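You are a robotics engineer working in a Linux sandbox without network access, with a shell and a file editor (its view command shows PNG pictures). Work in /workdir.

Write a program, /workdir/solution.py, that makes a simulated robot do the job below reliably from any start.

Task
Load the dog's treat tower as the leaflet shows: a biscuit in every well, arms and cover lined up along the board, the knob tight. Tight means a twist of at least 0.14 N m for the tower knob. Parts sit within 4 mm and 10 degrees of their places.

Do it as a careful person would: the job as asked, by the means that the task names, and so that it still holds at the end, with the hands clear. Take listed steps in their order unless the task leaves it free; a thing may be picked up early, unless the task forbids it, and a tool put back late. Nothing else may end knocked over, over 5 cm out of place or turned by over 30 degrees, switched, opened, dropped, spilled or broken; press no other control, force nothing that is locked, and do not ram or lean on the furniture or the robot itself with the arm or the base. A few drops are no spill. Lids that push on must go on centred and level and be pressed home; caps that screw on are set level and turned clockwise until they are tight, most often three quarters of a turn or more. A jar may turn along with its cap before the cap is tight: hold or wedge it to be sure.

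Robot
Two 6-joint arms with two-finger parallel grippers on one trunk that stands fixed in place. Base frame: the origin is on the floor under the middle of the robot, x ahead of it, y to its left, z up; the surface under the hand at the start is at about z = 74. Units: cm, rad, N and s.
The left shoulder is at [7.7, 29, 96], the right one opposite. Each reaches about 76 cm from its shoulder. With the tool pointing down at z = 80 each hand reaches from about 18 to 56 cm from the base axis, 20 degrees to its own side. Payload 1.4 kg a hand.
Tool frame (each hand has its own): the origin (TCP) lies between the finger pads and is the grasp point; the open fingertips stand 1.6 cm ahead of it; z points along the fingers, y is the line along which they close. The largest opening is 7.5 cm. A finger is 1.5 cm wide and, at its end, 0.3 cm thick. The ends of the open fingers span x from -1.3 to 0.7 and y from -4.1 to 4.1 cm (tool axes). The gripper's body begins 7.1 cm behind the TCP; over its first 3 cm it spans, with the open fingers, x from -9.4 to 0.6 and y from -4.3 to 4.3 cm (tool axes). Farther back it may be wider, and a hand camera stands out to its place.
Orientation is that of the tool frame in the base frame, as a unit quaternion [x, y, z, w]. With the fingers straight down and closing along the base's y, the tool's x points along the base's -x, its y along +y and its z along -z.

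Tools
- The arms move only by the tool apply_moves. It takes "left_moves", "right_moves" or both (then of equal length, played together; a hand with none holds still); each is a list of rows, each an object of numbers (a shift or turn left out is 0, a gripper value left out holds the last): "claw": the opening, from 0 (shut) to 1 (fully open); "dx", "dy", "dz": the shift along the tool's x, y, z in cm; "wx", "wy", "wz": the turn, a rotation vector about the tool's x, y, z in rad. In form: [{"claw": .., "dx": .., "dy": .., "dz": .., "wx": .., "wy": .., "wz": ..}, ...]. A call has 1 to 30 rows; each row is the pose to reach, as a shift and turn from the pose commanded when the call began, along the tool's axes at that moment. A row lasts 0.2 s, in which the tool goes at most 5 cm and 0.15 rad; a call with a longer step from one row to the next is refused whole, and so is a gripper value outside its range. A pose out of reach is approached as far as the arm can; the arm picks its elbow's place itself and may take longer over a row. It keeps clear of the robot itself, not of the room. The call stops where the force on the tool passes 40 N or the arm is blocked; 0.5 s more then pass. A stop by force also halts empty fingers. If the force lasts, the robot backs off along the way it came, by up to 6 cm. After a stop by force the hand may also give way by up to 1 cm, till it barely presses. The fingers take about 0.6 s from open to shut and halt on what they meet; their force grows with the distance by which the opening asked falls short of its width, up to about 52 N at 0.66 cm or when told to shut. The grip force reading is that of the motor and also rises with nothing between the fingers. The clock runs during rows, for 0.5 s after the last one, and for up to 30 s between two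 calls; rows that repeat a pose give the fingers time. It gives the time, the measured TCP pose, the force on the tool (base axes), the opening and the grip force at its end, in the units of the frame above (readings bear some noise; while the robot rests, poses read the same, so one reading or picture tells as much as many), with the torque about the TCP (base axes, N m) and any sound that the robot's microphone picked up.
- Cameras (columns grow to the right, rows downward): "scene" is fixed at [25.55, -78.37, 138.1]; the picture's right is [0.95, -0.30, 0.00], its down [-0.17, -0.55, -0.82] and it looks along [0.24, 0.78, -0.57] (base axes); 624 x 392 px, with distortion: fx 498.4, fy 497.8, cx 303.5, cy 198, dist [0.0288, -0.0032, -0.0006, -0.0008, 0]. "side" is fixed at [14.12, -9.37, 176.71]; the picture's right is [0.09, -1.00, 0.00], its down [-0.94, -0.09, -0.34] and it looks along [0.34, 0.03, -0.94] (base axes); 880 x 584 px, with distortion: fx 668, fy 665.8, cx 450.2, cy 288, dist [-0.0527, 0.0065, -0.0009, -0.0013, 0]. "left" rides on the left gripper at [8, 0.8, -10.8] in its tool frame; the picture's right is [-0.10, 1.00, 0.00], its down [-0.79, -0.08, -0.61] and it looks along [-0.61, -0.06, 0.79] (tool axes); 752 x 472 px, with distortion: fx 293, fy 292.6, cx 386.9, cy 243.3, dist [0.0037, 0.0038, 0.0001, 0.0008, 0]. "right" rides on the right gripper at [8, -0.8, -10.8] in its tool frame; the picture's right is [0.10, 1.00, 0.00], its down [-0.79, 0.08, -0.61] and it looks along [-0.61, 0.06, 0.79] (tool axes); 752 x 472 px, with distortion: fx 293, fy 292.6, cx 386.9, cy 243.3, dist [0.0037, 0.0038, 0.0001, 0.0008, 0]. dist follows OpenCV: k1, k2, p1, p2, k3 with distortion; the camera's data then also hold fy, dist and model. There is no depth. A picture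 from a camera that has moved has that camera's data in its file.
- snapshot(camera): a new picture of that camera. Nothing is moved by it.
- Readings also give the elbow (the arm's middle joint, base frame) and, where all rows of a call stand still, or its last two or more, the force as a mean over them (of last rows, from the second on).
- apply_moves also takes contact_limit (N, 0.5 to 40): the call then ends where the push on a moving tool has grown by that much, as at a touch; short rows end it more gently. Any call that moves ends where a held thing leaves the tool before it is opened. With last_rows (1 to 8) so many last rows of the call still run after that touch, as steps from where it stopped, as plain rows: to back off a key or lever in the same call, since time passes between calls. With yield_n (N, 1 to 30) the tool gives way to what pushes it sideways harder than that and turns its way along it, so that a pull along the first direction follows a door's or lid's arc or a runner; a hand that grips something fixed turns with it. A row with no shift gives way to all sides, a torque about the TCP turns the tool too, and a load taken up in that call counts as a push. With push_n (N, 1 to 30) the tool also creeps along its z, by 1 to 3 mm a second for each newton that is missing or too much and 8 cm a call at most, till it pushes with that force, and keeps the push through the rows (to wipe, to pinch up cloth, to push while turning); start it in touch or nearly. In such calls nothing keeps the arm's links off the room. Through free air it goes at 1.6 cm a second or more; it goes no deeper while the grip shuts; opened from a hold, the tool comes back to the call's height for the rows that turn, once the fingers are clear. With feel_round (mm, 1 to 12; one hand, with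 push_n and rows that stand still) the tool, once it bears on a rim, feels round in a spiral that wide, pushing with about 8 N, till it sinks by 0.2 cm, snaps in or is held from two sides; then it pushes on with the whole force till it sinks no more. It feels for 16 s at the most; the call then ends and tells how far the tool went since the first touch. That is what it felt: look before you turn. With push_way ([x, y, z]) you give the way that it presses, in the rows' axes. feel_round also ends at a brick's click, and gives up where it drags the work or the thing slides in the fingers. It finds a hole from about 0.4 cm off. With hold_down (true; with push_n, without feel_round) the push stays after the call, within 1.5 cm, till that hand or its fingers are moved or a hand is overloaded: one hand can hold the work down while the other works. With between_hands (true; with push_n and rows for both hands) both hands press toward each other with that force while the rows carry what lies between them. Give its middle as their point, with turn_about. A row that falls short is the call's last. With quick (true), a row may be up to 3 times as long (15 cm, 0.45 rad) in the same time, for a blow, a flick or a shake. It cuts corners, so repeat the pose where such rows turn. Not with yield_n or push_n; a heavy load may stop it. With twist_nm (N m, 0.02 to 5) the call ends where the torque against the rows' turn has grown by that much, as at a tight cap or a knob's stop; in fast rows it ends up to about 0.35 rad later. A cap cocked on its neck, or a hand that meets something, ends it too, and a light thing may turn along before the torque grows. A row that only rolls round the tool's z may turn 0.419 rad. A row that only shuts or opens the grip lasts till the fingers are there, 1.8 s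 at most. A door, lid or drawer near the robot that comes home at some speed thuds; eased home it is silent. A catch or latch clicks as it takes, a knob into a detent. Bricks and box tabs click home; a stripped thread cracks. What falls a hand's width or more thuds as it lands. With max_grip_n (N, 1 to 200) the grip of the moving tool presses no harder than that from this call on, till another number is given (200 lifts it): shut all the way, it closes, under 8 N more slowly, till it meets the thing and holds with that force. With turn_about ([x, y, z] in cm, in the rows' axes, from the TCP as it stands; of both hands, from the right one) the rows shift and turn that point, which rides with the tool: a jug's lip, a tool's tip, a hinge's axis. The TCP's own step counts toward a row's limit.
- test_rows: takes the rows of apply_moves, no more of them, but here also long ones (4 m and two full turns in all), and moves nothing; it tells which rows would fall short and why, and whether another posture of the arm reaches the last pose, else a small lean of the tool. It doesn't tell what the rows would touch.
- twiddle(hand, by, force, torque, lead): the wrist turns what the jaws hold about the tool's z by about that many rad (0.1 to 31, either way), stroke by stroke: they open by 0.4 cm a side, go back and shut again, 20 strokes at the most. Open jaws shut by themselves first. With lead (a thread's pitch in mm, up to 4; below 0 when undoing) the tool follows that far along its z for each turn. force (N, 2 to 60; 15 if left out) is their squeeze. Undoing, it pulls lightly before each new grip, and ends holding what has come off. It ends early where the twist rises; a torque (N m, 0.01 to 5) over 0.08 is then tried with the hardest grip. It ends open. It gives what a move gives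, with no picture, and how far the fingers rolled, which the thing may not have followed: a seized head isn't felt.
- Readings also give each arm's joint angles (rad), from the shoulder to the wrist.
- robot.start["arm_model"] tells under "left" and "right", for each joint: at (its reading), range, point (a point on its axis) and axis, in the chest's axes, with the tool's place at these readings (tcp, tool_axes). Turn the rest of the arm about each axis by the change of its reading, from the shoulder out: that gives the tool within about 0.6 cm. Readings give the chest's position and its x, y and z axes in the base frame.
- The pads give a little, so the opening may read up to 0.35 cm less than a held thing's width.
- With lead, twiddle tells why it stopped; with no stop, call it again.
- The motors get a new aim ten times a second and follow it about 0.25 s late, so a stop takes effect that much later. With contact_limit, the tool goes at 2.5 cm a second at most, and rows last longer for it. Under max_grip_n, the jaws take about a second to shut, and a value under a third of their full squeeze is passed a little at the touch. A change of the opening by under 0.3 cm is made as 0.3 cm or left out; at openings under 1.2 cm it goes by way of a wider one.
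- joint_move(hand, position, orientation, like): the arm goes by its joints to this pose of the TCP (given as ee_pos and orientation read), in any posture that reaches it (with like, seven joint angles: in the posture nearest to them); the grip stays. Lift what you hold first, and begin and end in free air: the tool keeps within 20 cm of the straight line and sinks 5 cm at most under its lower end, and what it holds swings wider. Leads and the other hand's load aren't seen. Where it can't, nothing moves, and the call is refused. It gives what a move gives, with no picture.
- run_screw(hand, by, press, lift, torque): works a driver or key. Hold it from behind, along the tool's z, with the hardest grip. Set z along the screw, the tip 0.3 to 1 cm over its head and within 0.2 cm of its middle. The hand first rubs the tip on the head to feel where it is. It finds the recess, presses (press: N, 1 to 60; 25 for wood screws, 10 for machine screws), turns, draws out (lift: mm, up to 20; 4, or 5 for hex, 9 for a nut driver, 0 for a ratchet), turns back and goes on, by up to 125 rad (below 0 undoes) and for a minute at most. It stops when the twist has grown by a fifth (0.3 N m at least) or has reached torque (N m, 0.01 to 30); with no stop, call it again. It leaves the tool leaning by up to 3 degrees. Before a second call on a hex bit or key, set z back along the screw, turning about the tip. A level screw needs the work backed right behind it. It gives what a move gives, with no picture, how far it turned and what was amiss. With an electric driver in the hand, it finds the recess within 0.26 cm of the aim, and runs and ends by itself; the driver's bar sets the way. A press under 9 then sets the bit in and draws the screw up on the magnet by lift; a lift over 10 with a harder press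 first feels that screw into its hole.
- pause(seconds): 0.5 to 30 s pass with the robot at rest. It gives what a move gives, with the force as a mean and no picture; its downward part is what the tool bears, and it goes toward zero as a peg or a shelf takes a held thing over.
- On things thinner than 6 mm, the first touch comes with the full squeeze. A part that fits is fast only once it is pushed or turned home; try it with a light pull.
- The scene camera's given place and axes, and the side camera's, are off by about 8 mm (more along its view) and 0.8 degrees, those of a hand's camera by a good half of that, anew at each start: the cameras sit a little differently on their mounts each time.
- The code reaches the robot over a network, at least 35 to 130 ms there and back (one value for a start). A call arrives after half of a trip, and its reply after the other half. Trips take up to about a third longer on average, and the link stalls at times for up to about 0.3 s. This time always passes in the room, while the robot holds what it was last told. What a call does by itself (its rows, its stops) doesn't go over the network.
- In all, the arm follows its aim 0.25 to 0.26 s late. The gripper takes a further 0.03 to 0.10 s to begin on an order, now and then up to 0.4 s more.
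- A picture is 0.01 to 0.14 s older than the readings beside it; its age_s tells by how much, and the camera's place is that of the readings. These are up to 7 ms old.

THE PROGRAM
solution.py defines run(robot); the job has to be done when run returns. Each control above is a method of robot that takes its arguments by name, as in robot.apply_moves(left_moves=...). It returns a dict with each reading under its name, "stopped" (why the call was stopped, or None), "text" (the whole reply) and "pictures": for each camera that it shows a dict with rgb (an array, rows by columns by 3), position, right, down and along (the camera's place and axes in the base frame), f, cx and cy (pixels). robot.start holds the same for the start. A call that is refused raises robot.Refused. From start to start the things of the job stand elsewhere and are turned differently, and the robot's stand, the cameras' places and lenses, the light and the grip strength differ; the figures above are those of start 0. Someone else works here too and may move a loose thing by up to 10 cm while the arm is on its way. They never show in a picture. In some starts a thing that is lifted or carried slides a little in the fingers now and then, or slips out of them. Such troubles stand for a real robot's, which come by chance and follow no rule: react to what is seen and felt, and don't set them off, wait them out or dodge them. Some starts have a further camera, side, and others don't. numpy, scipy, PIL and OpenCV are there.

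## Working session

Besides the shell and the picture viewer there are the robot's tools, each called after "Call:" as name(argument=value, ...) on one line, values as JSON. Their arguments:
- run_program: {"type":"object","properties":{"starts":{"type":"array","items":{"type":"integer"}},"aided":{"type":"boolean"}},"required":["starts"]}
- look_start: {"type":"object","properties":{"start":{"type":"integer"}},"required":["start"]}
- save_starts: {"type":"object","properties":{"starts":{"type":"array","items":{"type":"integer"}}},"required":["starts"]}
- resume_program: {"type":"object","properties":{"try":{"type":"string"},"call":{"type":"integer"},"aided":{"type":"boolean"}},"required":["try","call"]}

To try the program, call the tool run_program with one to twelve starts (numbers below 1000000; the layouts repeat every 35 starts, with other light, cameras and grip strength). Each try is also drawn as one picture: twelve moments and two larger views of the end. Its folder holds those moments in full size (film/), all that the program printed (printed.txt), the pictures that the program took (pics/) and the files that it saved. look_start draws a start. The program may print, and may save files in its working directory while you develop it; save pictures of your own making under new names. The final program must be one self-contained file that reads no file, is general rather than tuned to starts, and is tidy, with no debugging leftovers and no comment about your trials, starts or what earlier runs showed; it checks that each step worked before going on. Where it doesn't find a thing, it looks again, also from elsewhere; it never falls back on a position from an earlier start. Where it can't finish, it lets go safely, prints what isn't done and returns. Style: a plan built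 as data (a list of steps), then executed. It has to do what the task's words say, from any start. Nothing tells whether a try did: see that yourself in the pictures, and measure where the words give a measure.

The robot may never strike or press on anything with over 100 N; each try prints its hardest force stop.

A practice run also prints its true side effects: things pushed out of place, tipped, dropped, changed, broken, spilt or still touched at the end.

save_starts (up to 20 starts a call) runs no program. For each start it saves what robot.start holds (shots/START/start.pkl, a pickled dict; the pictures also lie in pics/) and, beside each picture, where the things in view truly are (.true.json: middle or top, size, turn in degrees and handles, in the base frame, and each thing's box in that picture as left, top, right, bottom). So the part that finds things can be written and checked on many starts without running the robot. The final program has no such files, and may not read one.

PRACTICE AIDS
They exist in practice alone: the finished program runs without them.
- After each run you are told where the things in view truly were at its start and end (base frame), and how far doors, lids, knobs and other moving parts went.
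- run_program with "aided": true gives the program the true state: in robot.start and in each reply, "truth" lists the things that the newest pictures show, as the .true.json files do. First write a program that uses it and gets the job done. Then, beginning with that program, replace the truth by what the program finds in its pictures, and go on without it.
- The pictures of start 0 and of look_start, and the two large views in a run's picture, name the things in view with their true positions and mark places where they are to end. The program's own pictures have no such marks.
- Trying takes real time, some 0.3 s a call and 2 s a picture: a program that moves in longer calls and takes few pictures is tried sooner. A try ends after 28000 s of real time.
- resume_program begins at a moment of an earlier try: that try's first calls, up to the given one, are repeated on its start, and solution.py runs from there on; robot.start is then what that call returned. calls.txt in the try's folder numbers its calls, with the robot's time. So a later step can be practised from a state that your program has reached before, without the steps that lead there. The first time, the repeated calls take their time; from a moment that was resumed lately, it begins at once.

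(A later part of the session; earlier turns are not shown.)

```bash
cd /workdir && cat src/f_scene.py src/g_plan.py
```

```text
# ---------------------------------------------------------------- the scene
# Places for the left hand (the right one mirrors them): x, y, z, heading and tilt in degrees, opening.
PARK = (32, 36, 100, 0, 10, FULL_GAP)
LOOKOUTS = [(38, 14, 101, -20, 5, 0.0), (46, 10, 99, -25, 18, FULL_GAP), (52, 17, 94, -30, 36, 3.0),
            (49, 34, 99, 0, 18, 0.0), PARK]
LYING = np.array([1, 1, 0, 0, 0, 0.08])
HAND_DOUBT = np.array([0.3, 0.3, 0.3, 0.007, 0.007, 0.007])
OFFSET_DOUBT = np.repeat([0.006, 0.05], 3)
SYMMETRY = {"board": 2, "arm": 2, "cover": 2, "biscuit": 24, "knob": KNOB_SIDES}


def station(hand, place):
    x, y, z, yaw, tilt, _ = place
    return tool_pose((x, y * hand.sign, z), np.radians(yaw) * hand.sign, np.radians(tilt))


class Thing(Body):
    """A part of the job. Its parent is the tool that holds it or the part it sits on; on the table it has none."""

    def __init__(self, name, kind, colour):
        super().__init__(name, pose(), SHAPES[kind], colour)
        self.kind, self.known = kind, False

    @property
    def held(self):
        return self.parent is not None and self.parent.name == "tool"

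    def lay(self, T, parent=None):
        self.parent, self.known = parent, True
        self.local = T if parent is None else inverse(parent.pose) @ T

    def face(self, yaw):
        """Renames its axes, so that x points as nearly to a heading as its symmetry allows."""
        off = yaw - yaw_of(self.pose)
        self.local = self.local @ flat(0, 0, 0, off - wrap(off, 2 * np.pi / SYMMETRY[self.kind]))

    def leeway(self):
        """How far a picture may correct its pose."""
        if self.parent is None:
            return LYING * (0.5, 0.5, 1, 1, 1, 0.4 * self.shape.long + 2 * (self.kind == "knob"))
        if self.held:
            return np.array([0.5, 0.2, 0.4, 0.02, 0.08 if self.shape.long else 0.02, 0.02])
        if self.kind == "biscuit":
            return np.array([0.3, 0.3, 0.2, 0, 0, 0])
        return np.array([0, 0, 0.1 * (self.kind == "knob"), 0, 0, 0.08])

    def guesses(self):
        """Where else it may be, after a slide in the fingers or a turn on the post."""
        if self.held:
            return [self.local @ pose((x, 0, z), turn([0, pitch, 0])) for x in (-1, 0, 1) for z in (0, -0.6)
                    for pitch in (-0.3, -0.15, 0, 0.15, 0.3)]
        return [self.local @ flat(0, 0, 0, yaw) for yaw in np.radians(np.arange(0, 180, 10)) if self.shape.long]


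class Shot(View):
    """A hand's picture that keeps its own copy of the hand, so that the hand may move on."""

    def __init__(self, hand, picture):
        self.hand, self.picture, self.links, self.gap = hand, picture, hand.links, hand.gap
        self.tool = Body("tool", hand.tool.pose, doubt=HAND_DOUBT)
        super().__init__(picture, Body("camera", hand.camera.local, parent=self.tool), gripper(self.tool, hand.gap))

    def reset(self):
        self.tool.local, self.camera.local = self.hand.modelled(self.links), self.hand.camera.local


def fit_mount(hand, shots):
    """Finds from the fingers' outlines where the camera sits on the hand."""
    camera = Body("camera", pose())
    tool = Body("tool", inverse(hand.camera.local), parent=camera, doubt=[0.5, 0.5, 0.5, 0.006, 0.006, 0.006])
    views = [View(shot.picture, camera, gripper(tool, shot.gap)) for shot in shots]
    fit({view: view.blockers[:2] for view in views}, reach=18)
    hand.camera.local = inverse(tool.local)


def fit_offsets(hands, board, seen):
    """Finds the joints' offsets from tool poses seen relative to the board; returns the board's pose."""
    def misses(x):
        for hand, offset in zip(hands, x[3:].reshape(2, 6)):
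            hand.adjust(offset)
        rows = [twist(shot.hand.modelled(shot.links), flat(x[0], x[1], TABLE, x[2]) @ T) for shot, T in seen.items()]
        return np.r_[(np.array(rows) / np.repeat([0.2, 0.006], 3)).ravel(), x[3:] / np.tile(OFFSET_DOUBT, 2)]

    start = np.r_[board.place[:2], yaw_of(board.pose), hands[0].offset, hands[1].offset]
    x = least_squares(misses, start, loss="soft_l1", x_scale=np.r_[1, 1, np.full(13, 0.02)]).x
    misses(x)
    return flat(x[0], x[1], TABLE, x[2])


class Scene:
    """The hands and the things of the job, as the hand cameras have seen them."""

    def __init__(self, robot):
        self.hands = [Hand(robot, "left"), Hand(robot, "right")]
        self.board = Thing("board", "board", "wood")
        self.post = Body("post", pose(), SHAPES["post"], "steel", self.board)
        self.parts = {name: Thing(name, kind, colour) for name, kind, colour in (
            ("blue arm", "arm", "blue"), ("yellow arm", "arm", "yellow"), ("green arm", "arm", "green"),
            ("cover", "cover", "white"), ("knob", "knob", "red"))}
        self.biscuits = [Thing("biscuit", "biscuit", "biscuit") for _ in range(6)]
        self.things = [self.board, *self.parts.values(), *self.biscuits]

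    def bodies(self, *without):
        known = [thing for thing in self.things if thing.known and thing not in without]
        return known + [self.post] * (self.board in known)

    def stack(self):
        """The arms and the cover that are on the post."""
        return [part for part in self.parts.values() if part.parent is self.board and part.shape.long]

    def top(self):
        """The height of the stack's top above the table."""
        return BOARD_H + sum(part.shape.height for part in self.stack())

    def board_in(self, shot):
        """The tool's pose relative to the board, if the shot shows the board well."""
        board = Thing("board", "board", "wood")
        shot.reset()
        for T, _ in sightings(shot, board, [], 1):
            board.lay(T)
            board.doubt, shot.tool.doubt = LYING * 2, HAND_DOUBT * 6
            shown = {shot: [board, Body("post", pose(), SHAPES["post"], "steel", board)]}
            fit(shown, reach=18)
            fit(shown, reach=18)
            shot.tool.doubt = HAND_DOUBT
            if board.support > 0.5 and board.seen > 40:
                if not self.board.known:
                    self.board.lay(board.pose)
                flip = np.pi * (abs(wrap(yaw_of(board.pose) - yaw_of(self.board.pose))) > np.pi / 2)
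                return inverse(board.pose @ flat(0, 0, 0, flip)) @ shot.tool.pose
        return None

    def calibrate(self, shots):
        """Finds the cameras' mounts, the joints' offsets and all things; says whether the shots agree."""
        for thing in self.things:
            thing.known = False
        for hand in self.hands:
            fit_mount(hand, [shot for shot in shots if shot.hand is hand])
        for _ in range(2):
            seen = {shot: T for shot in shots if (T := self.board_in(shot)) is not None}
            if len({shot.hand for shot in seen}) < 2:
                return False
            self.board.lay(fit_offsets(self.hands, self.board, seen))
        for shot in shots:
            shot.reset()
        self.refine(shots)
        self.locate(self.things[1:], shots)
        for shot in shots:
            shot.tool.doubt = HAND_DOUBT * 3
        self.refine(shots)
        agree = all(e.misses(2.0)[2].sum() > 0.45 * e.weight.sum()
                    for e in self.edges if e.body is self.board and e.weight.sum() > 30)
        back = inverse(self.board.pose)
        change = fit_offsets(self.hands, self.board, {shot: back @ shot.tool.pose for shot in shots}) @ back
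        for thing in self.things:
            thing.local = change @ thing.local
        return agree

    def locate(self, things, views):
        """Searches the views for things that lie on the table."""
        for thing in things:
            thing.known = False
        doubts = {node: node.doubt for view in views for node in view.camera.chain()}
        for node in doubts:
            node.doubt = np.zeros(6)
        for colour in dict.fromkeys(thing.colour for thing in things):
            wanted = [thing for thing in things if thing.colour == colour]
            others = self.bodies()
            found = [s for view in views for s in sightings(view, wanted[0], others, len(wanted) + 2)]
            tried = []
            for T, _ in sorted(found, key=lambda s: -s[1]):
                if not wanted or len(tried) > 12 or any(length(twist(T, other) * (1, 1, 1, 8, 8, 8)) < 1.2 for other in tried):
                    continue
                tried.append(T)
                thing, yaw = wanted[0], yaw_of(wanted[0].pose)
                thing.parent, thing.local, thing.doubt = None, T, LYING
                thing.face(yaw)
                fit({view: [thing] for view in views}, self.bodies(), reach=14)
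                apart = clearance(thing.place + UP * 0.5, self.bodies()) > 1.0
                if thing.support > 0.45 and thing.seen > 4 and apart:
                    wanted.pop(0).known = True
        for node, doubt in doubts.items():
            node.doubt = doubt

    def refine(self, views, reach=14):
        """Fits the cameras and the known things; what the views don't bear out stays where it was."""
        bodies = self.bodies()
        before = {body: body.local for body in bodies}
        for thing in self.things:
            thing.doubt = thing.leeway()
        self.edges = fit({view: bodies for view in views}, reach=reach)
        for body, local in before.items():
            if body.support < 0.3 or body.seen < 4:
                body.local = local

    def reconsider(self, thing, view):
        """Tries other poses for a thing that is held or on the post, and keeps the one that fits best."""
        best, most = thing.local, thing.support + 0.05
        doubts = {node: node.doubt for node in thing.chain()[1:] + view.camera.chain()}
        for node in doubts:
            node.doubt = np.zeros(6)
        for thing.local in thing.guesses():
            fit({view: [thing]}, self.bodies(thing), reach=17)
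            if thing.support > most and thing.seen > 8:
                best, most = thing.local, thing.support
        thing.local = best
        for node, doubt in doubts.items():
            node.doubt = doubt

    def look(self, hand, *wanted):
        """Corrects a hand and the things from a picture, and searches it for what has been moved."""
        view = View(hand.picture(), hand.camera, gripper(hand.tool, hand.gap))
        start, hand.tool.doubt = hand.tool.local, HAND_DOUBT
        self.refine([view], 17)
        odd = [thing for thing in self.things if thing.parent is None and (
            thing in wanted and not (thing.known and thing.support > 0.55)
            or thing.known and thing.seen > 12 and thing.support < 0.25)]
        if odd:
            hand.tool.local = start
            for thing in odd:
                local, support = thing.local, thing.support * thing.known
                self.locate([thing], [view])
                if support > max(0.35, thing.support * thing.known):
                    thing.lay(local)
            self.refine([view], 17)
        for thing in wanted:
            if thing.parent and self.board.known and thing.support < 0.42 and thing.seen > 8:
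                self.reconsider(thing, view)
                self.refine([view], 17)
        hand.tool.doubt = np.zeros(6)
        hand.fix = twist(hand.modelled(), hand.tool.pose)
        for thing in wanted:
            if not thing.known or thing.support < 0.3:
                raise Trouble(f"the {thing.name} isn't where it was")
# ---------------------------------------------------------------- planning
TILTS = np.radians([15, 20, 25, 30, 35, 40, 45, 48, 51, 54])
TURNS = np.radians(np.arange(0, 360, 10))
TIP = np.array([0.7, 0.0, 1.6])
HIGH = 92.5
STAND_EDGE = (14.5, 84.0)
TRAIL = 12.0
SKEW, CAGE = np.radians(30), 2 * END_R + 0.3
# For each kind of thing: the fingertips' height above its foot, and the tilt (degrees) that suits it.
HOLDS = {"arm": (0.3, 25), "cover": (0.3, 25), "biscuit": (0.35, 42), "knob": (0.7, 30)}
WIDTHS = {"arm": WAIST, "cover": WAIST, "biscuit": 2 * BISCUIT_R, "knob": 2 * KNOB_R}


def clearance(points, bodies):
    """How far points stay from the bodies, which are taken to reach down to the table."""
    least, points = 5.0, np.atleast_2d(points)
    for body in bodies:
        local = carry(inverse(body.pose), points)
        for solid in body.shape.solids:
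            near = local[np.linalg.norm((local - solid.middle)[:, :2], axis=1) < solid.radius + 2.5]
            if len(near):
                least = min(least, (near @ solid.uppers[:, :3].T + solid.uppers[:, 3]).max(1).min())
    return least


def pinch(point, tilt, yaw=0.0):
    """The tool's pose with the lowest corner of its fingertips at a point."""
    T = tool_pose(point, yaw, tilt)
    return shifted(T, -T[:3, :3] @ TIP)


def shortfall(margin, least, ample):
    return np.inf if margin < least else 4 * max(0.0, 1 - margin / ample) ** 2


def strain(hand, T, lift=0.0):
    """The cost of reaching a pose, and the one above it."""
    room = hand.room(T)
    return shortfall(min(room, hand.room(shifted(T, UP * lift))) if lift and room > 0 else room, 0.0, 0.3)


def body_gap(hand, T, gap):
    """How far the gripper stays outside the zones that the robot keeps free around its stand and its shoulder."""
    points = carry(hand.chain.forward(hand.angles(T)), gripper_points(gap, hand.sign)[1])
    stand = np.linalg.norm((points[:, ::2] - STAND_EDGE).clip(0), axis=1).min() - 2.4
    return min(stand, np.linalg.norm((points - hand.base)[:, :2], axis=1).min() - 8.5)


def crowding(hand, T, gap, bodies, touched=()):
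    """The cost of the gripper's nearness to things; its fingers may come close to those that are touched."""
    fingers, rest = (carry(T, points) for points in gripper_points(gap, hand.sign))
    near = clearance(fingers, [body for body in bodies if body not in touched])
    far = min(clearance(rest, bodies), rest[:, 2].min() - TABLE)
    return shortfall(near, 0.15, 0.8) + shortfall(far, 0.4, 2.0) + shortfall(body_gap(hand, T, gap), 0.0, 1.5)


def leaning(tilt, liked):
    return ((np.degrees(tilt) - liked) / 20) ** 2


def easiest(options, further):
    """The cheapest of (cost, option) pairs; the further cost is worked out only where it may matter."""
    least, best = np.inf, None
    for cost, option in sorted(options, key=lambda pair: pair[0]):
        if cost < least and (total := cost + further(option)) < least:
            least, best = total, option
    return least, best


def grips(thing):
    """Ways to hold a thing, each a cost and the tool's pose in the thing's frame."""
    height, liked = HOLDS[thing.kind]
    return [(leaning(tilt, liked), pinch((-0.3, 0, height), tilt)) for tilt in TILTS]


def openings(thing):
    return [round(WIDTHS[thing.kind] + more, 1) for more in (2.0, 1.2)]


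def best_pick(scene, hand, thing, grip, at):
    """The cost of taking a thing that lies at a pose, and the turn and the opening to take it with."""
    turns = np.arange(SYMMETRY[thing.kind]) * 2 * np.pi / SYMMETRY[thing.kind]
    costs = [(strain(hand, at @ flat(0, 0, 0, a) @ grip, 4.0), a) for a in turns]
    options = [(cost + 0.5 * i, (a, gap)) for cost, a in costs for i, gap in enumerate(openings(thing))]
    return easiest(options, lambda o: crowding(hand, at @ flat(0, 0, 0, o[0]) @ grip, o[1], scene.bodies(thing)))


class Goal:
    """Where a thing may be let go: poses in a body's frame (or the base's), each with its cost."""

    def __init__(self, body, lift, options):
        self.body, self.lift, self.options = body, lift, options

    def pose(self, local):
        return self.body.pose @ local if self.body else local

    def best(self, scene, hand, thing, grip):
        """The cost of bringing a thing here with a grip, and the pose to give it."""
        options = [(cost + strain(hand, self.pose(T) @ grip, self.lift), T) for cost, T in self.options]
        gap, touched = openings(thing)[1], [self.body] + [p for p in scene.things if p.parent is not None]
        return easiest(options, lambda T: crowding(hand, self.pose(T) @ grip, gap, scene.bodies(thing), touched))


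def best_carry(scene, thing, goal, at=None):
    """The cost of the best way to take a thing (and bring it to a goal), and its hand, grip, turn and opening."""
    picks = []
    for hand in scene.hands:
        for cost, grip in grips(thing):
            more, how = best_pick(scene, hand, thing, grip, thing.pose if at is None else at)
            if how:
                picks.append((cost + more, (hand, grip, *how)))
    return easiest(picks, lambda way: goal.best(scene, way[0], thing, way[1])[0] if goal else 0.0)


def room_at(scene, thing, T):
    """How far a thing that lay at a pose would be from the others."""
    rim = np.vstack([solid.points[::4] for solid in thing.shape.solids]) * (1, 1, 0)
    return clearance(carry(T, rim), scene.bodies(thing))


def free_spots(scene, thing, goal=None):
    """Bare places on the table, each with the cost of taking the thing from there on to a goal."""
    spots = [flat(x, y, TABLE, yaw) for x in range(30, 56, 5) for y in range(-30, 31, 5)
             for yaw in (TURNS[:18:3] if thing.shape.long else [0])]
    spots = [T for T in spots if T[0, 3] > 34 * thing.shape.long and room_at(scene, thing, T) > 2.0]
    costs = [best_carry(scene, thing, goal, T)[0] if goal else 0.0 for T in spots]
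    turns = TURNS[::18] if thing.shape.long else TURNS[::2]
    return Goal(None, 3.0, [(cost, T @ flat(0, 0, 0, yaw)) for cost, T in zip(costs, spots) if cost < np.inf
                            for yaw in turns])


def trailed(T, way, distance):
    """Where a part comes to lie when its end at -x is drawn so far toward a heading."""
    yaw = way + np.pi + 2 * np.arctan(np.tan(wrap(yaw_of(T) - way - np.pi) / 2) * np.exp(-distance / TRAIL))
    return flat(*(carry(T, (-WELL_AT, 0, 0)) + heading(way) * distance + heading(yaw) * WELL_AT), yaw)


def best_drag(scene, part):
    """The cost of the best way to draw a part to where it can be taken, and its hand, first pose, shift and outcome."""
    options = []
    for hand in scene.hands:
        for T in (part.pose, part.pose @ flat(0, 0, 0, np.pi)):
            end = carry(T, (-WELL_AT, 0, part.shape.height - 0.9))
            poses = [(leaning(tilt, 40), pinch(end, tilt, hand.outward(end))) for tilt in TILTS]
            cost, first = easiest(poses, lambda P: strain(hand, P, 3.0) + crowding(hand, P, 0.0, scene.bodies(part)))
            options += [(cost + 0.2 * distance, (hand, first, T, hand.outward(end) + np.pi + aside, distance))
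                        for aside in np.linspace(-0.8, 0.8, 5) for distance in (5, 8, 11, 14)]

    def further(option):
        hand, first, T, way, distance = option
        if min(room_at(scene, part, trailed(T, way, d)) for d in np.linspace(2, distance, 5)) < 0.8:
            return np.inf
        last = shifted(first, heading(way) * distance)
        return (strain(hand, last, 3.0) + crowding(hand, last, 0.0, scene.bodies(part))
                + best_carry(scene, part, None, trailed(T, way, distance))[0])

    return easiest(options, further)


def askew(part):
    return wrap(yaw_of(part.local), np.pi)


class Sweep:
    """The fingers' way along with a part's near end, around the post: behind that end to push it, or else around it."""

    def __init__(self, scene, hand, height, start, end, tilt, pushing):
        self.scene, self.hand, self.height, self.start, self.end, self.tilt = scene, hand, height, start, end, tilt
        self.way = np.sign(end - start) * pushing
        self.gap = 0.0 if pushing else FULL_GAP

    def pose(self, yaw, back=0.0):
        T = self.scene.board.pose @ flat(0, 0, self.height, yaw)
        centre = carry(T, (-WELL_AT, 0, 0))
        toward = yaw_of(T) + np.clip(wrap(self.hand.outward(centre) - yaw_of(T)), -SKEW, SKEW)
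        return pinch(carry(flat(*centre, toward), (-0.35 - back, self.way * (END_R + 0.45), 0)), self.tilt, toward)

    def entry(self):
        """Where the fingers come down, clear of the part."""
        return self.pose(self.start - 0.2 * self.way, 0.0 if self.way else END_R)

    def path(self):
        return [self.pose(yaw) for yaw in np.linspace(self.start, self.end, int(abs(self.end - self.start) / 0.09) + 2)]


def best_sweep(scene, height, yaw, pushed=None):
    """The cost of the best way to bring what lies at a turn in line, and that way."""
    sweeps = [Sweep(scene, hand, height, start, end, tilt, pushed is not None)
              for hand in scene.hands for end in (0, np.pi) for tilt in TILTS[1:]
              for start in (end + wrap(yaw - end), end + wrap(yaw + np.pi - end)) if abs(start - end) < 2.2]
    options = [(leaning(s.tilt, 42) + 0.5 * abs(s.start - s.end)
                + max(strain(s.hand, T, 3.0) for T in (s.entry(), s.pose(s.start), s.pose(s.end))), s) for s in sweeps]
    touched = [thing for thing in scene.things if thing.parent is not None] + [scene.board]

    def further(s):
        landing = crowding(s.hand, s.entry(), s.gap, scene.bodies(), [scene.board, pushed] if pushed else touched)
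        return max(landing, *(crowding(s.hand, T, s.gap, scene.bodies(), touched) for T in s.path()[::-4]))

    return easiest(options, further)
```

```bash
cd /workdir && cat src/h_skills.py src/z_main.py dev/wrap.py build.sh
```

```text
# ---------------------------------------------------------------- getting about
UNDER_PALM = 8.3
SWEEPS = [(-0.15, 0.15), (0.15, 0.45), (0.1, -0.2), (-0.2, -0.5), (-0.45, 0.0), (0.0, 0.45)]


def within_reach(hand, T):
    """The pose, moved toward the shoulder or away from it as far as the arm needs."""
    inward = -heading(hand.outward(T[:3, 3]))
    nearby = (shifted(T, inward * d) for d in sorted(np.arange(-8, 9, 0.5), key=abs))
    return next((near for near in nearby if hand.room(near) > 0.02), T)


def above(hand, T, height):
    return within_reach(hand, shifted(T, UP * max(0.0, height)))


def rise(hand, height):
    hand.move(above(hand, hand.tool.pose, height), free=False)


def fly(hand, target, gap=None):
    """Up to the height for carrying, across, and down to a pose."""
    hand.forget()
    if hand.adrift:
        rise(hand, HIGH - hand.tool.place[2])
        hand.synchronise()
    start = hand.tool.pose
    corners = [start, above(hand, start, HIGH - start[2, 3]), above(hand, target, HIGH - target[2, 3]), target]
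    legs = [eased(a, b) for a, b in zip(corners, corners[1:]) if length(twist(a, b)) > 0.05]
    hand.follow([T for leg in legs for T in leg] or [target], gap)


def park(hand):
    if length(hand.tool.place - station(hand, PARK)[:3, 3]) > 3:
        fly(hand, station(hand, PARK))


def travel(scene, hand, target, gap=None):
    """Flies a hand to a pose, once the other has made room."""
    for other in scene.hands:
        if other is not hand:
            park(other)
    fly(hand, target, gap)


def check(scene, hand, fixed, *others):
    """Looks with a hand, and makes sure that a thing still is where the plan took it to be."""
    was = fixed.pose
    scene.look(hand, fixed, *others)
    if length(twist(fixed.pose, was) * (1, 1, 1, 0, 0, 10 * fixed.shape.long)) > 1.3:
        raise Trouble(f"the {fixed.name} has been moved")


def tour(scene, hand):
    for place in LOOKOUTS:
        travel(scene, hand, station(hand, place), place[5])
        yield Shot(hand, hand.picture())


def survey(scene):
    """Looks the table over with both hands."""
    if not scene.calibrate([shot for hand in scene.hands for shot in tour(scene, hand)]):
        raise Trouble("the pictures of the board don't agree")


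def find_missing(scene):
    """Looks from place after place till all things are found."""
    for hand in scene.hands:
        shots = tour(scene, hand)
        while missing := [thing for thing in scene.things if not thing.known]:
            shot = next(shots, None)
            if shot is None:
                break
            scene.refine([shot])
            scene.locate(missing, [shot])


# ---------------------------------------------------------------- handling
def take(scene, thing, hand, grip, yaw, gap):
    """Picks a thing up from where it lies."""
    yaw += yaw_of(thing.pose)
    thing.face(yaw)
    travel(scene, hand, above(hand, thing.pose @ grip, 6.0), gap)
    check(scene, hand, thing)
    hand.move(shifted(thing.pose @ grip, 0.2 * UP), free=False, pace=2.0)
    check(scene, hand, thing)
    hand.settle(thing.pose @ grip, across=0.15, height=0.15)
    if length(twist(hand.tool.pose, thing.pose @ grip)[:3]) > 0.5:
        raise Trouble(f"the fingers don't get around the {thing.name}")
    if thing.kind == "biscuit":
        hand.grip_lightly(WIDTHS[thing.kind])
    else:
        hand.grip(WIDTHS[thing.kind] - 1.0)
    if not (-0.22 < hand.gap - WIDTHS[thing.kind] < 0.3 and hand.squeeze > 0.6):
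        hand.grip(gap)
        raise Trouble(f"the fingers missed the {thing.name}")
    centre = carry(inverse(hand.tool.pose), thing.place) * (1, 0, 1)
    thing.lay(flat(*carry(hand.tool.pose, centre), yaw_of(hand.tool.pose) + np.pi), hand.tool)
    hand.held = thing
    rise(hand, 4.0)


def drag(scene, part):
    """Draws a part nearer, with shut fingertips on one of its ends."""
    _, way = best_drag(scene, part)
    if way is None:
        raise Trouble(f"no hand reaches the {part.name}")
    hand, first, T, toward, distance = way
    local = inverse(part.pose) @ first
    travel(scene, hand, above(hand, first, 6.0), 0.0)
    check(scene, hand, part)
    first = part.pose @ local
    hand.move(shifted(first, 1.4 * UP), pace=2.0)
    hand.settle(shifted(first, 1.4 * UP), across=0.4, angle=0.04)
    hand.move(first, free=False)
    hand.move(shifted(first, heading(toward) * distance), free=False, pace=1.5)
    part.lay(trailed(T, toward, distance))
    rise(hand, 8.0)
    scene.look(hand, part)


def fetch(scene, thing, goal):
    """Gets a thing into a hand that can bring it to a goal, if need be by way of another place on the table."""
    for _ in range(6):
        hand = next((hand for hand in scene.hands if hand.held is thing), None)
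        if hand and goal.best(scene, hand, thing, inverse(thing.local))[0] < np.inf:
            return hand
        if hand:
            set_down(scene, hand, free_spots(scene, thing, goal))
        elif thing.shape.long and best_carry(scene, thing, None)[1] is None:
            drag(scene, thing)
        elif way := best_carry(scene, thing, goal)[1] or best_carry(scene, thing, free_spots(scene, thing, goal))[1]:
            take(scene, thing, *way)
        else:
            break
    raise Trouble(f"no hand can bring the {thing.name} to its place")


def hand_for(hand, T):
    """The tool's pose that puts the held thing at a pose."""
    return T @ inverse(hand.held.local)


def hover(scene, hand, goal):
    """Carries the held thing to above a goal; returns the pose that it is to have there, in the goal's frame."""
    _, local = goal.best(scene, hand, hand.held, inverse(hand.held.local))
    if local is None:
        raise Trouble(f"the {hand.side} hand doesn't reach a place for the {hand.held.name}")
    travel(scene, hand, above(hand, hand_for(hand, goal.pose(local)), goal.lift + 2.5))
    return local


def steer(scene, hand, target, across=0.12):
    """Corrects and looks in turn, till the held thing is seen at the pose that target() gives."""
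    angle = 0.012 if hand.held.shape.long else 0.025
    for _ in range(5):
        if length(twist(hand.held.pose, target())[:3]) > 0.6:
            hand.move(hand_for(hand, target()), pace=2.0)
        hand.settle(target(), across=0.8 * across, angle=angle, body=hand.held)
        check(scene, hand, scene.board, hand.held)
        miss = twist(hand.held.pose, target())
        if length(miss[:2]) < 1.5 * across and length(miss[3:5]) < 1.7 * angle and abs(miss[2]) < 0.35:
            return
    if length(miss[:2]) > 0.35:
        raise Trouble(f"the {hand.held.name} doesn't come to rest over its place")


def bring(scene, hand, goal, across=0.12):
    """Brings the held thing exactly above its goal; returns the pose that it is to have there."""
    local = hover(scene, hand, goal)
    check(scene, hand, scene.board, hand.held)
    steer(scene, hand, lambda: shifted(goal.pose(local), UP * goal.lift), across)
    return local


def let_go(hand, T, parent):
    thing, hand.held = hand.held, None
    thing.lay(T, parent)
    hand.grip(openings(thing)[1])


def set_down(scene, hand, spots):
    """Lays the held thing on the table."""
    T = hover(scene, hand, spots)
    scene.look(hand)
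    hand.move(hand_for(hand, shifted(T, 0.3 * UP)), free=False, pace=2.0)
    hand.settle(T, across=0.5, height=0.15, angle=0.04, body=hand.held)
    let_go(hand, flat(*hand.held.place[:2], TABLE, yaw_of(hand.held.pose)), None)
    rise(hand, 4.0)


# ---------------------------------------------------------------- the steps
def slide_down(hand, T):
    """Lowers the held part along the post to a pose; where it catches, it is swept to and fro till it goes on."""
    part, sweeps, centre = hand.held, list(SWEEPS), T

    def at(z, ahead=0.0, aside=0.0):
        return hand_for(hand, centre @ pose((ahead, aside, z - T[2, 3])))

    shoulder = TABLE + POST_H
    while (z := part.place[2]) > T[2, 3] + 0.4:
        aim = max(T[2, 3] - 0.5, min(z, shoulder) - (1.0 if z > shoulder - 1.2 else 3.0))
        hand.move(at(aim), free=False, pace=1.2)
        if shoulder - 3.0 < part.place[2] < shoulder - 0.5:
            centre = shifted(centre, (part.place - centre[:3, 3]) * (0.6, 0.6, 0))
        if part.place[2] > min(z, shoulder) - 0.3 and part.place[2] > T[2, 3] + 0.4:
            if not sweeps:
                raise Trouble(f"the {part.name} sticks on the post")
            drift = np.linspace(*sweeps.pop(0), 17)
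            hand.follow([at(aim, x, y) for x, y in zip(drift, 0.6 * np.sin(np.arange(17) * np.pi / 4))], free=False)


def thread(scene, name):
    """Slides an arm or the cover down the post."""
    part = scene.parts[name]
    seat = scene.top()
    release = max(seat, STUD_TOP - UNDER_PALM)
    goal = Goal(scene.board, STUD_TOP + 1.0 - release,
                [(0.5 * abs(wrap(yaw, np.pi)), flat(0, 0, release, yaw)) for yaw in TURNS])
    if part.parent is not scene.board:
        hand = fetch(scene, part, goal)
        T = goal.pose(bring(scene, hand, goal))
        slide_down(hand, T)
        let_go(hand, shifted(T, UP * (seat - release)), scene.board)
        rise(hand, goal.lift)
        scene.look(hand, scene.board, part)


def come_down(scene, sweep, layers):
    """Brings the fingers down beside the parts on the post, after a look at them from above."""
    if sweep is None:
        raise Trouble("no hand can swivel the parts on the post")
    hand, turns = sweep.hand, [askew(part) for part in layers]
    over = above(hand, sweep.entry(), scene.top() + 3.0 - sweep.height)
    if length(twist(hand.tool.pose, over)) > 1.5:
        travel(scene, hand, over, sweep.gap)
        check(scene, hand, scene.board, *layers)
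        if max(abs(wrap(askew(part) - was, np.pi)) for part, was in zip(layers, turns)) > 0.12:
            raise Trouble("the parts on the post have turned")
    hand.move(sweep.entry(), sweep.gap, pace=2.0)
    hand.settle(sweep.entry(), across=0.4, height=0.3, angle=0.04)
    return hand


def push_round(scene, part):
    """Swivels a part on the post with shut fingers till it is roughly in line."""
    z = part.local[2, 3]
    _, sweep = best_sweep(scene, max(z, BOARD_H + 0.9), askew(part), part)
    hand = come_down(scene, sweep, [part])
    hand.follow(sweep.path(), free=False)
    part.local = part.local @ flat(0, 0, 0, sweep.end - sweep.start)
    for below in scene.stack()[:scene.stack().index(part)][-1:]:
        below.local = below.local @ flat(0, 0, 0, np.clip(0.25 * (sweep.end - sweep.start), -0.16, 0.16))
    hand.move(shifted(sweep.pose(sweep.end - 0.15 * sweep.way), 5.0 * UP), free=False)
    scene.look(hand, scene.board, *scene.stack())


def gather(scene, layers):
    """Shuts the fingers around the ends of several parts at once, and brings them in line."""
    turns = [askew(part) for part in layers]
    height = layers[0].local[2, 3] + layers[0].shape.height / 2
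    _, sweep = best_sweep(scene, height, (min(turns) + max(turns)) / 2)
    hand = come_down(scene, sweep, layers)
    hand.move(sweep.pose(sweep.start), free=False, pace=1.5)
    hand.grip(CAGE)
    hand.follow(sweep.path(), free=False)
    for part in layers:
        part.local = part.local @ flat(0, 0, 0, -askew(part))
    scene.look(hand, scene.board)
    hand.settle(sweep.pose(sweep.end), across=0.08, height=0.3, angle=0.04)
    hand.grip(2 * END_R - 0.15)
    hand.grip(FULL_GAP)
    hand.move(above(hand, sweep.pose(sweep.end, END_R), sum(part.shape.height for part in layers) + 1.8), free=False)
    scene.look(hand, scene.board, *scene.stack())


def line_up(scene, within):
    """Swivels the parts on the post till they all lie along the board, within so many degrees."""
    stack = scene.stack()
    for allowed in np.radians(within + np.array([0, 0, 0, 0, 0.5, 1, 1.5, 2])):
        turns = np.array([askew(part) for part in stack])
        if np.abs(turns).max() < allowed:
            return
        lowest = int(np.argmax(np.abs(turns) >= allowed))
        if np.ptp(turns[lowest:]) > 0.35 or np.abs(turns).max() > 0.45:
            push_round(scene, stack[np.abs(turns).argmax()])
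        else:
            gather(scene, stack[max(0, lowest - (abs(turns[lowest]) > 0.09)):])
    raise Trouble("the parts on the post don't stay in line")


def well(arm, end):
    return Goal(arm, 1.5, [(0.0, flat(end * WELL_AT, 0, ARM_H, yaw)) for yaw in TURNS])


def fill(scene, name, end):
    """Lays a biscuit into one well of an arm; those that the other well can't get go first."""
    arm = scene.parts[name]
    goal, other = well(arm, end), well(arm, -end)
    loose = [b for b in scene.biscuits if b.held] or [b for b in scene.biscuits if b.known and b.parent is None]
    if not loose:
        raise Trouble("no biscuit is to be seen")
    biscuit = loose[0] if len(loose) == 1 else min(
        loose, key=lambda b: min(best_carry(scene, b, goal)[0], 50) - min(best_carry(scene, b, other)[0], 12))
    hand = fetch(scene, biscuit, goal)
    local = bring(scene, hand, goal, 0.25)
    steer(scene, hand, lambda: goal.pose(local), 0.1)
    let_go(hand, shifted(goal.pose(local), -UP * WELL_DEPTH), arm)
    rise(hand, 5.0)
    try:
        scene.look(hand, scene.board, biscuit)
    except Trouble:
        pass
# ---------------------------------------------------------------- the plan
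PLAN = [
    (survey,),
    (thread, "blue arm"), (line_up, 3.0), (fill, "blue arm", 1), (fill, "blue arm", -1),
    (thread, "yellow arm"), (line_up, 3.0), (fill, "yellow arm", 1), (fill, "yellow arm", -1),
    (thread, "green arm"), (line_up, 3.0), (fill, "green arm", 1), (fill, "green arm", -1),
    (thread, "cover"), (line_up, 1.5),
]


def attempt(scene, step, *details):
    for _ in range(5):
        try:
            if step is not survey:
                find_missing(scene)
            step(scene, *details)
            return True
        except Trouble as trouble:
            print(f"{step.__name__} {' '.join(map(str, details))}: {trouble}")
    return False


def run(robot):
    scene = Scene(robot)
    for i, step in enumerate(PLAN):
        if not attempt(scene, *step):
            print("Not done:", ", ".join(" ".join(map(str, (s[0].__name__, *s[1:]))) for s in PLAN[i:]))
            break
    for hand in scene.hands:
        park(hand)


# ================= development logging
import pickle as _pk, time as _tm, os as _os
np.set_printoptions(precision=2, suppress=True, linewidth=170)
_F = open('log.txt', 'w'); _ST = dict(n=0, calls=0, t=0, truth=None, pic=None); _os.makedirs('looks', exist_ok=True)
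def say(*a): print('%4d %5.0f' % (_ST['calls'], _ST['t']), *a, file=_F, flush=True)
class _Robot:
    def __init__(s, r): s.r, s.start, s.Refused = r, r.start, r.Refused
    def __getattr__(s, name):
        def call(**k):
            _ST['calls'] += 1
            o = getattr(s.r, name)(**k); _ST['t'] = o.get('time', _ST['t']); _ST['last'] = o
            if name == 'snapshot': _ST['truth'] = o.get('truth'); _ST['pic'] = o['pictures'][k['camera']]
            if _ST.get('verbose') and name != 'snapshot':
                h = 'left' if 'left_moves' in k else 'right'; say('   ', name[:5], len(k.get(h + '_moves', [])), 'gap', o[h + '_finger_gap'], 'grip', o[h + '_grip_force'], 'z', o[h + '_ee_pos'][2], 'F', o[h + '_wrist_force'])
            if o.get('stopped'): say('STOP', o['stopped'])
            for key in o:
                if 'sound' in key or 'heard' in key: say('SOUND', key, o[key])
            return o
        return call
_KEY = {'board': 'treat', 'blue arm': 'blue', 'yellow arm': 'yellow', 'green arm': 'green', 'cover': 'white', 'knob': 'tower', 'biscuit': 'dog'}
def _true(t):
    c = [x for x in _ST['truth'] or [] if x['name'].startswith(_KEY[t.name])]
    return min(c, key=lambda x: length(np.array(x['centre'][:2]) - t.place[:2])) if c else None
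def _tp(x): return flat(*x['centre'][:2], x['foot_top_z'][0], np.radians(x['yaw']))
def _state(S):
    return dict(things=[(t.known, t.local, None if t.parent is None else S.things.index(t.parent) if t.parent in S.things else [h.tool for h in S.hands].index(t.parent) - 2) for t in S.things],
                hands=[{k: getattr(h, k) for k in ('offset', 'shift', 'fix', 'links', 'motors', 'gap', 'home', 'aim', 'lead', 'adrift')} | dict(mount=h.camera.local) for h in S.hands])
_look = Scene.look
def look(S, hand, *wanted):
    st = _state(S); before = hand.tool.pose; t0 = _tm.process_time()
    try: _look(S, hand, *wanted)
    finally:
        _ST['n'] += 1; p = dict(_ST['pic']); p['rgb'] = cv2.imencode('.jpg', p['rgb'], [1, 97])[1]
        _pk.dump((st, hand.side, [S.things.index(w) for w in wanted], p, _ST['truth']), open('looks/%03d.pkl' % _ST['n'], 'wb'))
        out = []; b = _true(S.board)
        for w in wanted:
            x = _true(w); s = '%s %.2f/%d' % (w.name[:5], w.support, w.seen)
            if x and b and w.parent is not None:
                B = _tp(b); B = B @ flat(0, 0, 0, np.pi * (abs(wrap(yaw_of(B) - yaw_of(S.board.pose))) > 1.5))
                e = inverse(S.board.pose) @ w.pose; c = carry(inverse(B), x['centre']); ec = carry(e, (0, 0, w.shape.height / 2))
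                if w.shape.long and not w.held: s += ' yaw %.1f/%.0f' % (np.degrees(wrap(yaw_of(e), np.pi)), np.degrees(wrap(np.radians(x['yaw']) - yaw_of(B), np.pi)))
                else: s += ' est%s true%s yaw %.1f/%.0f tilt %.1f/%s' % (ec, c, np.degrees(wrap(yaw_of(e), np.pi)), np.degrees(wrap(np.radians(x['yaw']) - yaw_of(B), np.pi)), np.degrees(np.arccos(min(1, e[2, 2]))), x['tilt'])
            out.append(s)
        say(' look', _ST['n'], hand.side[0], 'd%s' % (twist(before, hand.tool.pose) * [1, 1, 1, 57, 57, 57]).round(1), *out, '%.1fs' % (_tm.process_time() - t0))
Scene.look = look
_calibrate = Scene.calibrate
def calibrate(S, shots):
    _pk.dump([(s.hand.side, s.links, s.gap, dict(s.picture, rgb=cv2.imencode('.jpg', s.picture['rgb'], [1, 97])[1])) for s in shots], open('survey_%04d.pkl' % _ST['calls'], 'wb'))
    return _calibrate(S, shots)
Scene.calibrate = calibrate
def _restore(S, st):
    for h, d in zip(S.hands, st['hands']):
        for k, v in d.items(): setattr(h, k, v)
        h.camera.local = d['mount']; h.tool.local = twisted(h.modelled(), h.fix); h.held = None
    for t, (known, local, parent) in zip(S.things, st['things']):
        t.known, t.local = known, local
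        t.parent = None if parent is None else S.things[parent] if parent >= 0 else S.hands[parent + 2].tool
        if parent is not None and parent < 0: S.hands[parent + 2].held = t
_attempt = attempt
def attempt(scene, step, *d):
    say('STEP', step.__name__, *d); _ST['S'] = scene
    r = _attempt(scene, step, *d)
    if step is survey: say(' offsets', *[np.degrees(h.offset).round(1) for h in scene.hands], 'known', sum(t.known for t in scene.things))
    _pk.dump((_state(scene), _ST['calls']), open('state_%04d.pkl' % _ST['calls'], 'wb'))
    return r
_take = take
def take(scene, thing, hand, grip, *a):
    say(' take', thing.name, hand.side, 'tilt %.0f' % np.degrees(np.arccos(-grip[2, 2])), thing.place)
    try: _take(scene, thing, hand, grip, *a)
    finally: say('  gap', hand.gap, _ST['last'].get(hand.side + '_grip_force'))
_slide = slide_down
def slide_down(hand, T):
    c = _ST['calls']; _slide(hand, T); say(' slid in', _ST['calls'] - c, 'calls', twist(hand.held.pose, T) * [1, 1, 1, 57, 57, 57], _ST['last'][hand.side + '_wrist_force'])
_come = come_down
def come_down(scene, w, layers):
    if w: say(' sweep', 'push' if w.way else 'gather %d' % len(layers), w.hand.side, np.degrees([w.start, w.end, w.tilt]).round())
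    return _come(scene, w, layers)
_drag = drag
def drag(scene, part): say(' drag', part.name); _drag(scene, part)
_setd = set_down
def set_down(*a): say(' set_down'); _setd(*a)
_init = Trouble.__init__
def _tinit(s, *a): say('TROUBLE', *a); _init(s, *a)
Trouble.__init__ = _tinit
_run = run
def run(robot):
    _ST['quiet'] = 1
    _pk.dump({k: v if k != 'pictures' else {c: dict(p, rgb=None) for c, p in v.items()} for k, v in robot.start.items() if k not in ('truth', 'text')}, open('start.pkl', 'wb'))
    _run(_Robot(robot)); say('END cpu %.0f' % _tm.process_time())
#!/bin/bash
# build.sh [extra dev files]: joins the sources into solution.py
cd /workdir; python3 - "$@" <<'PY'
import glob,sys
parts=[open(f).read().strip('\n') for f in sorted(glob.glob('src/[a-z]_*.py'))+sys.argv[1:]]
open('solution.py','w').write('\n\n\n'.join(parts)+'\n')
PY
python3 -m py_compile solution.py && wc -l solution.py
```

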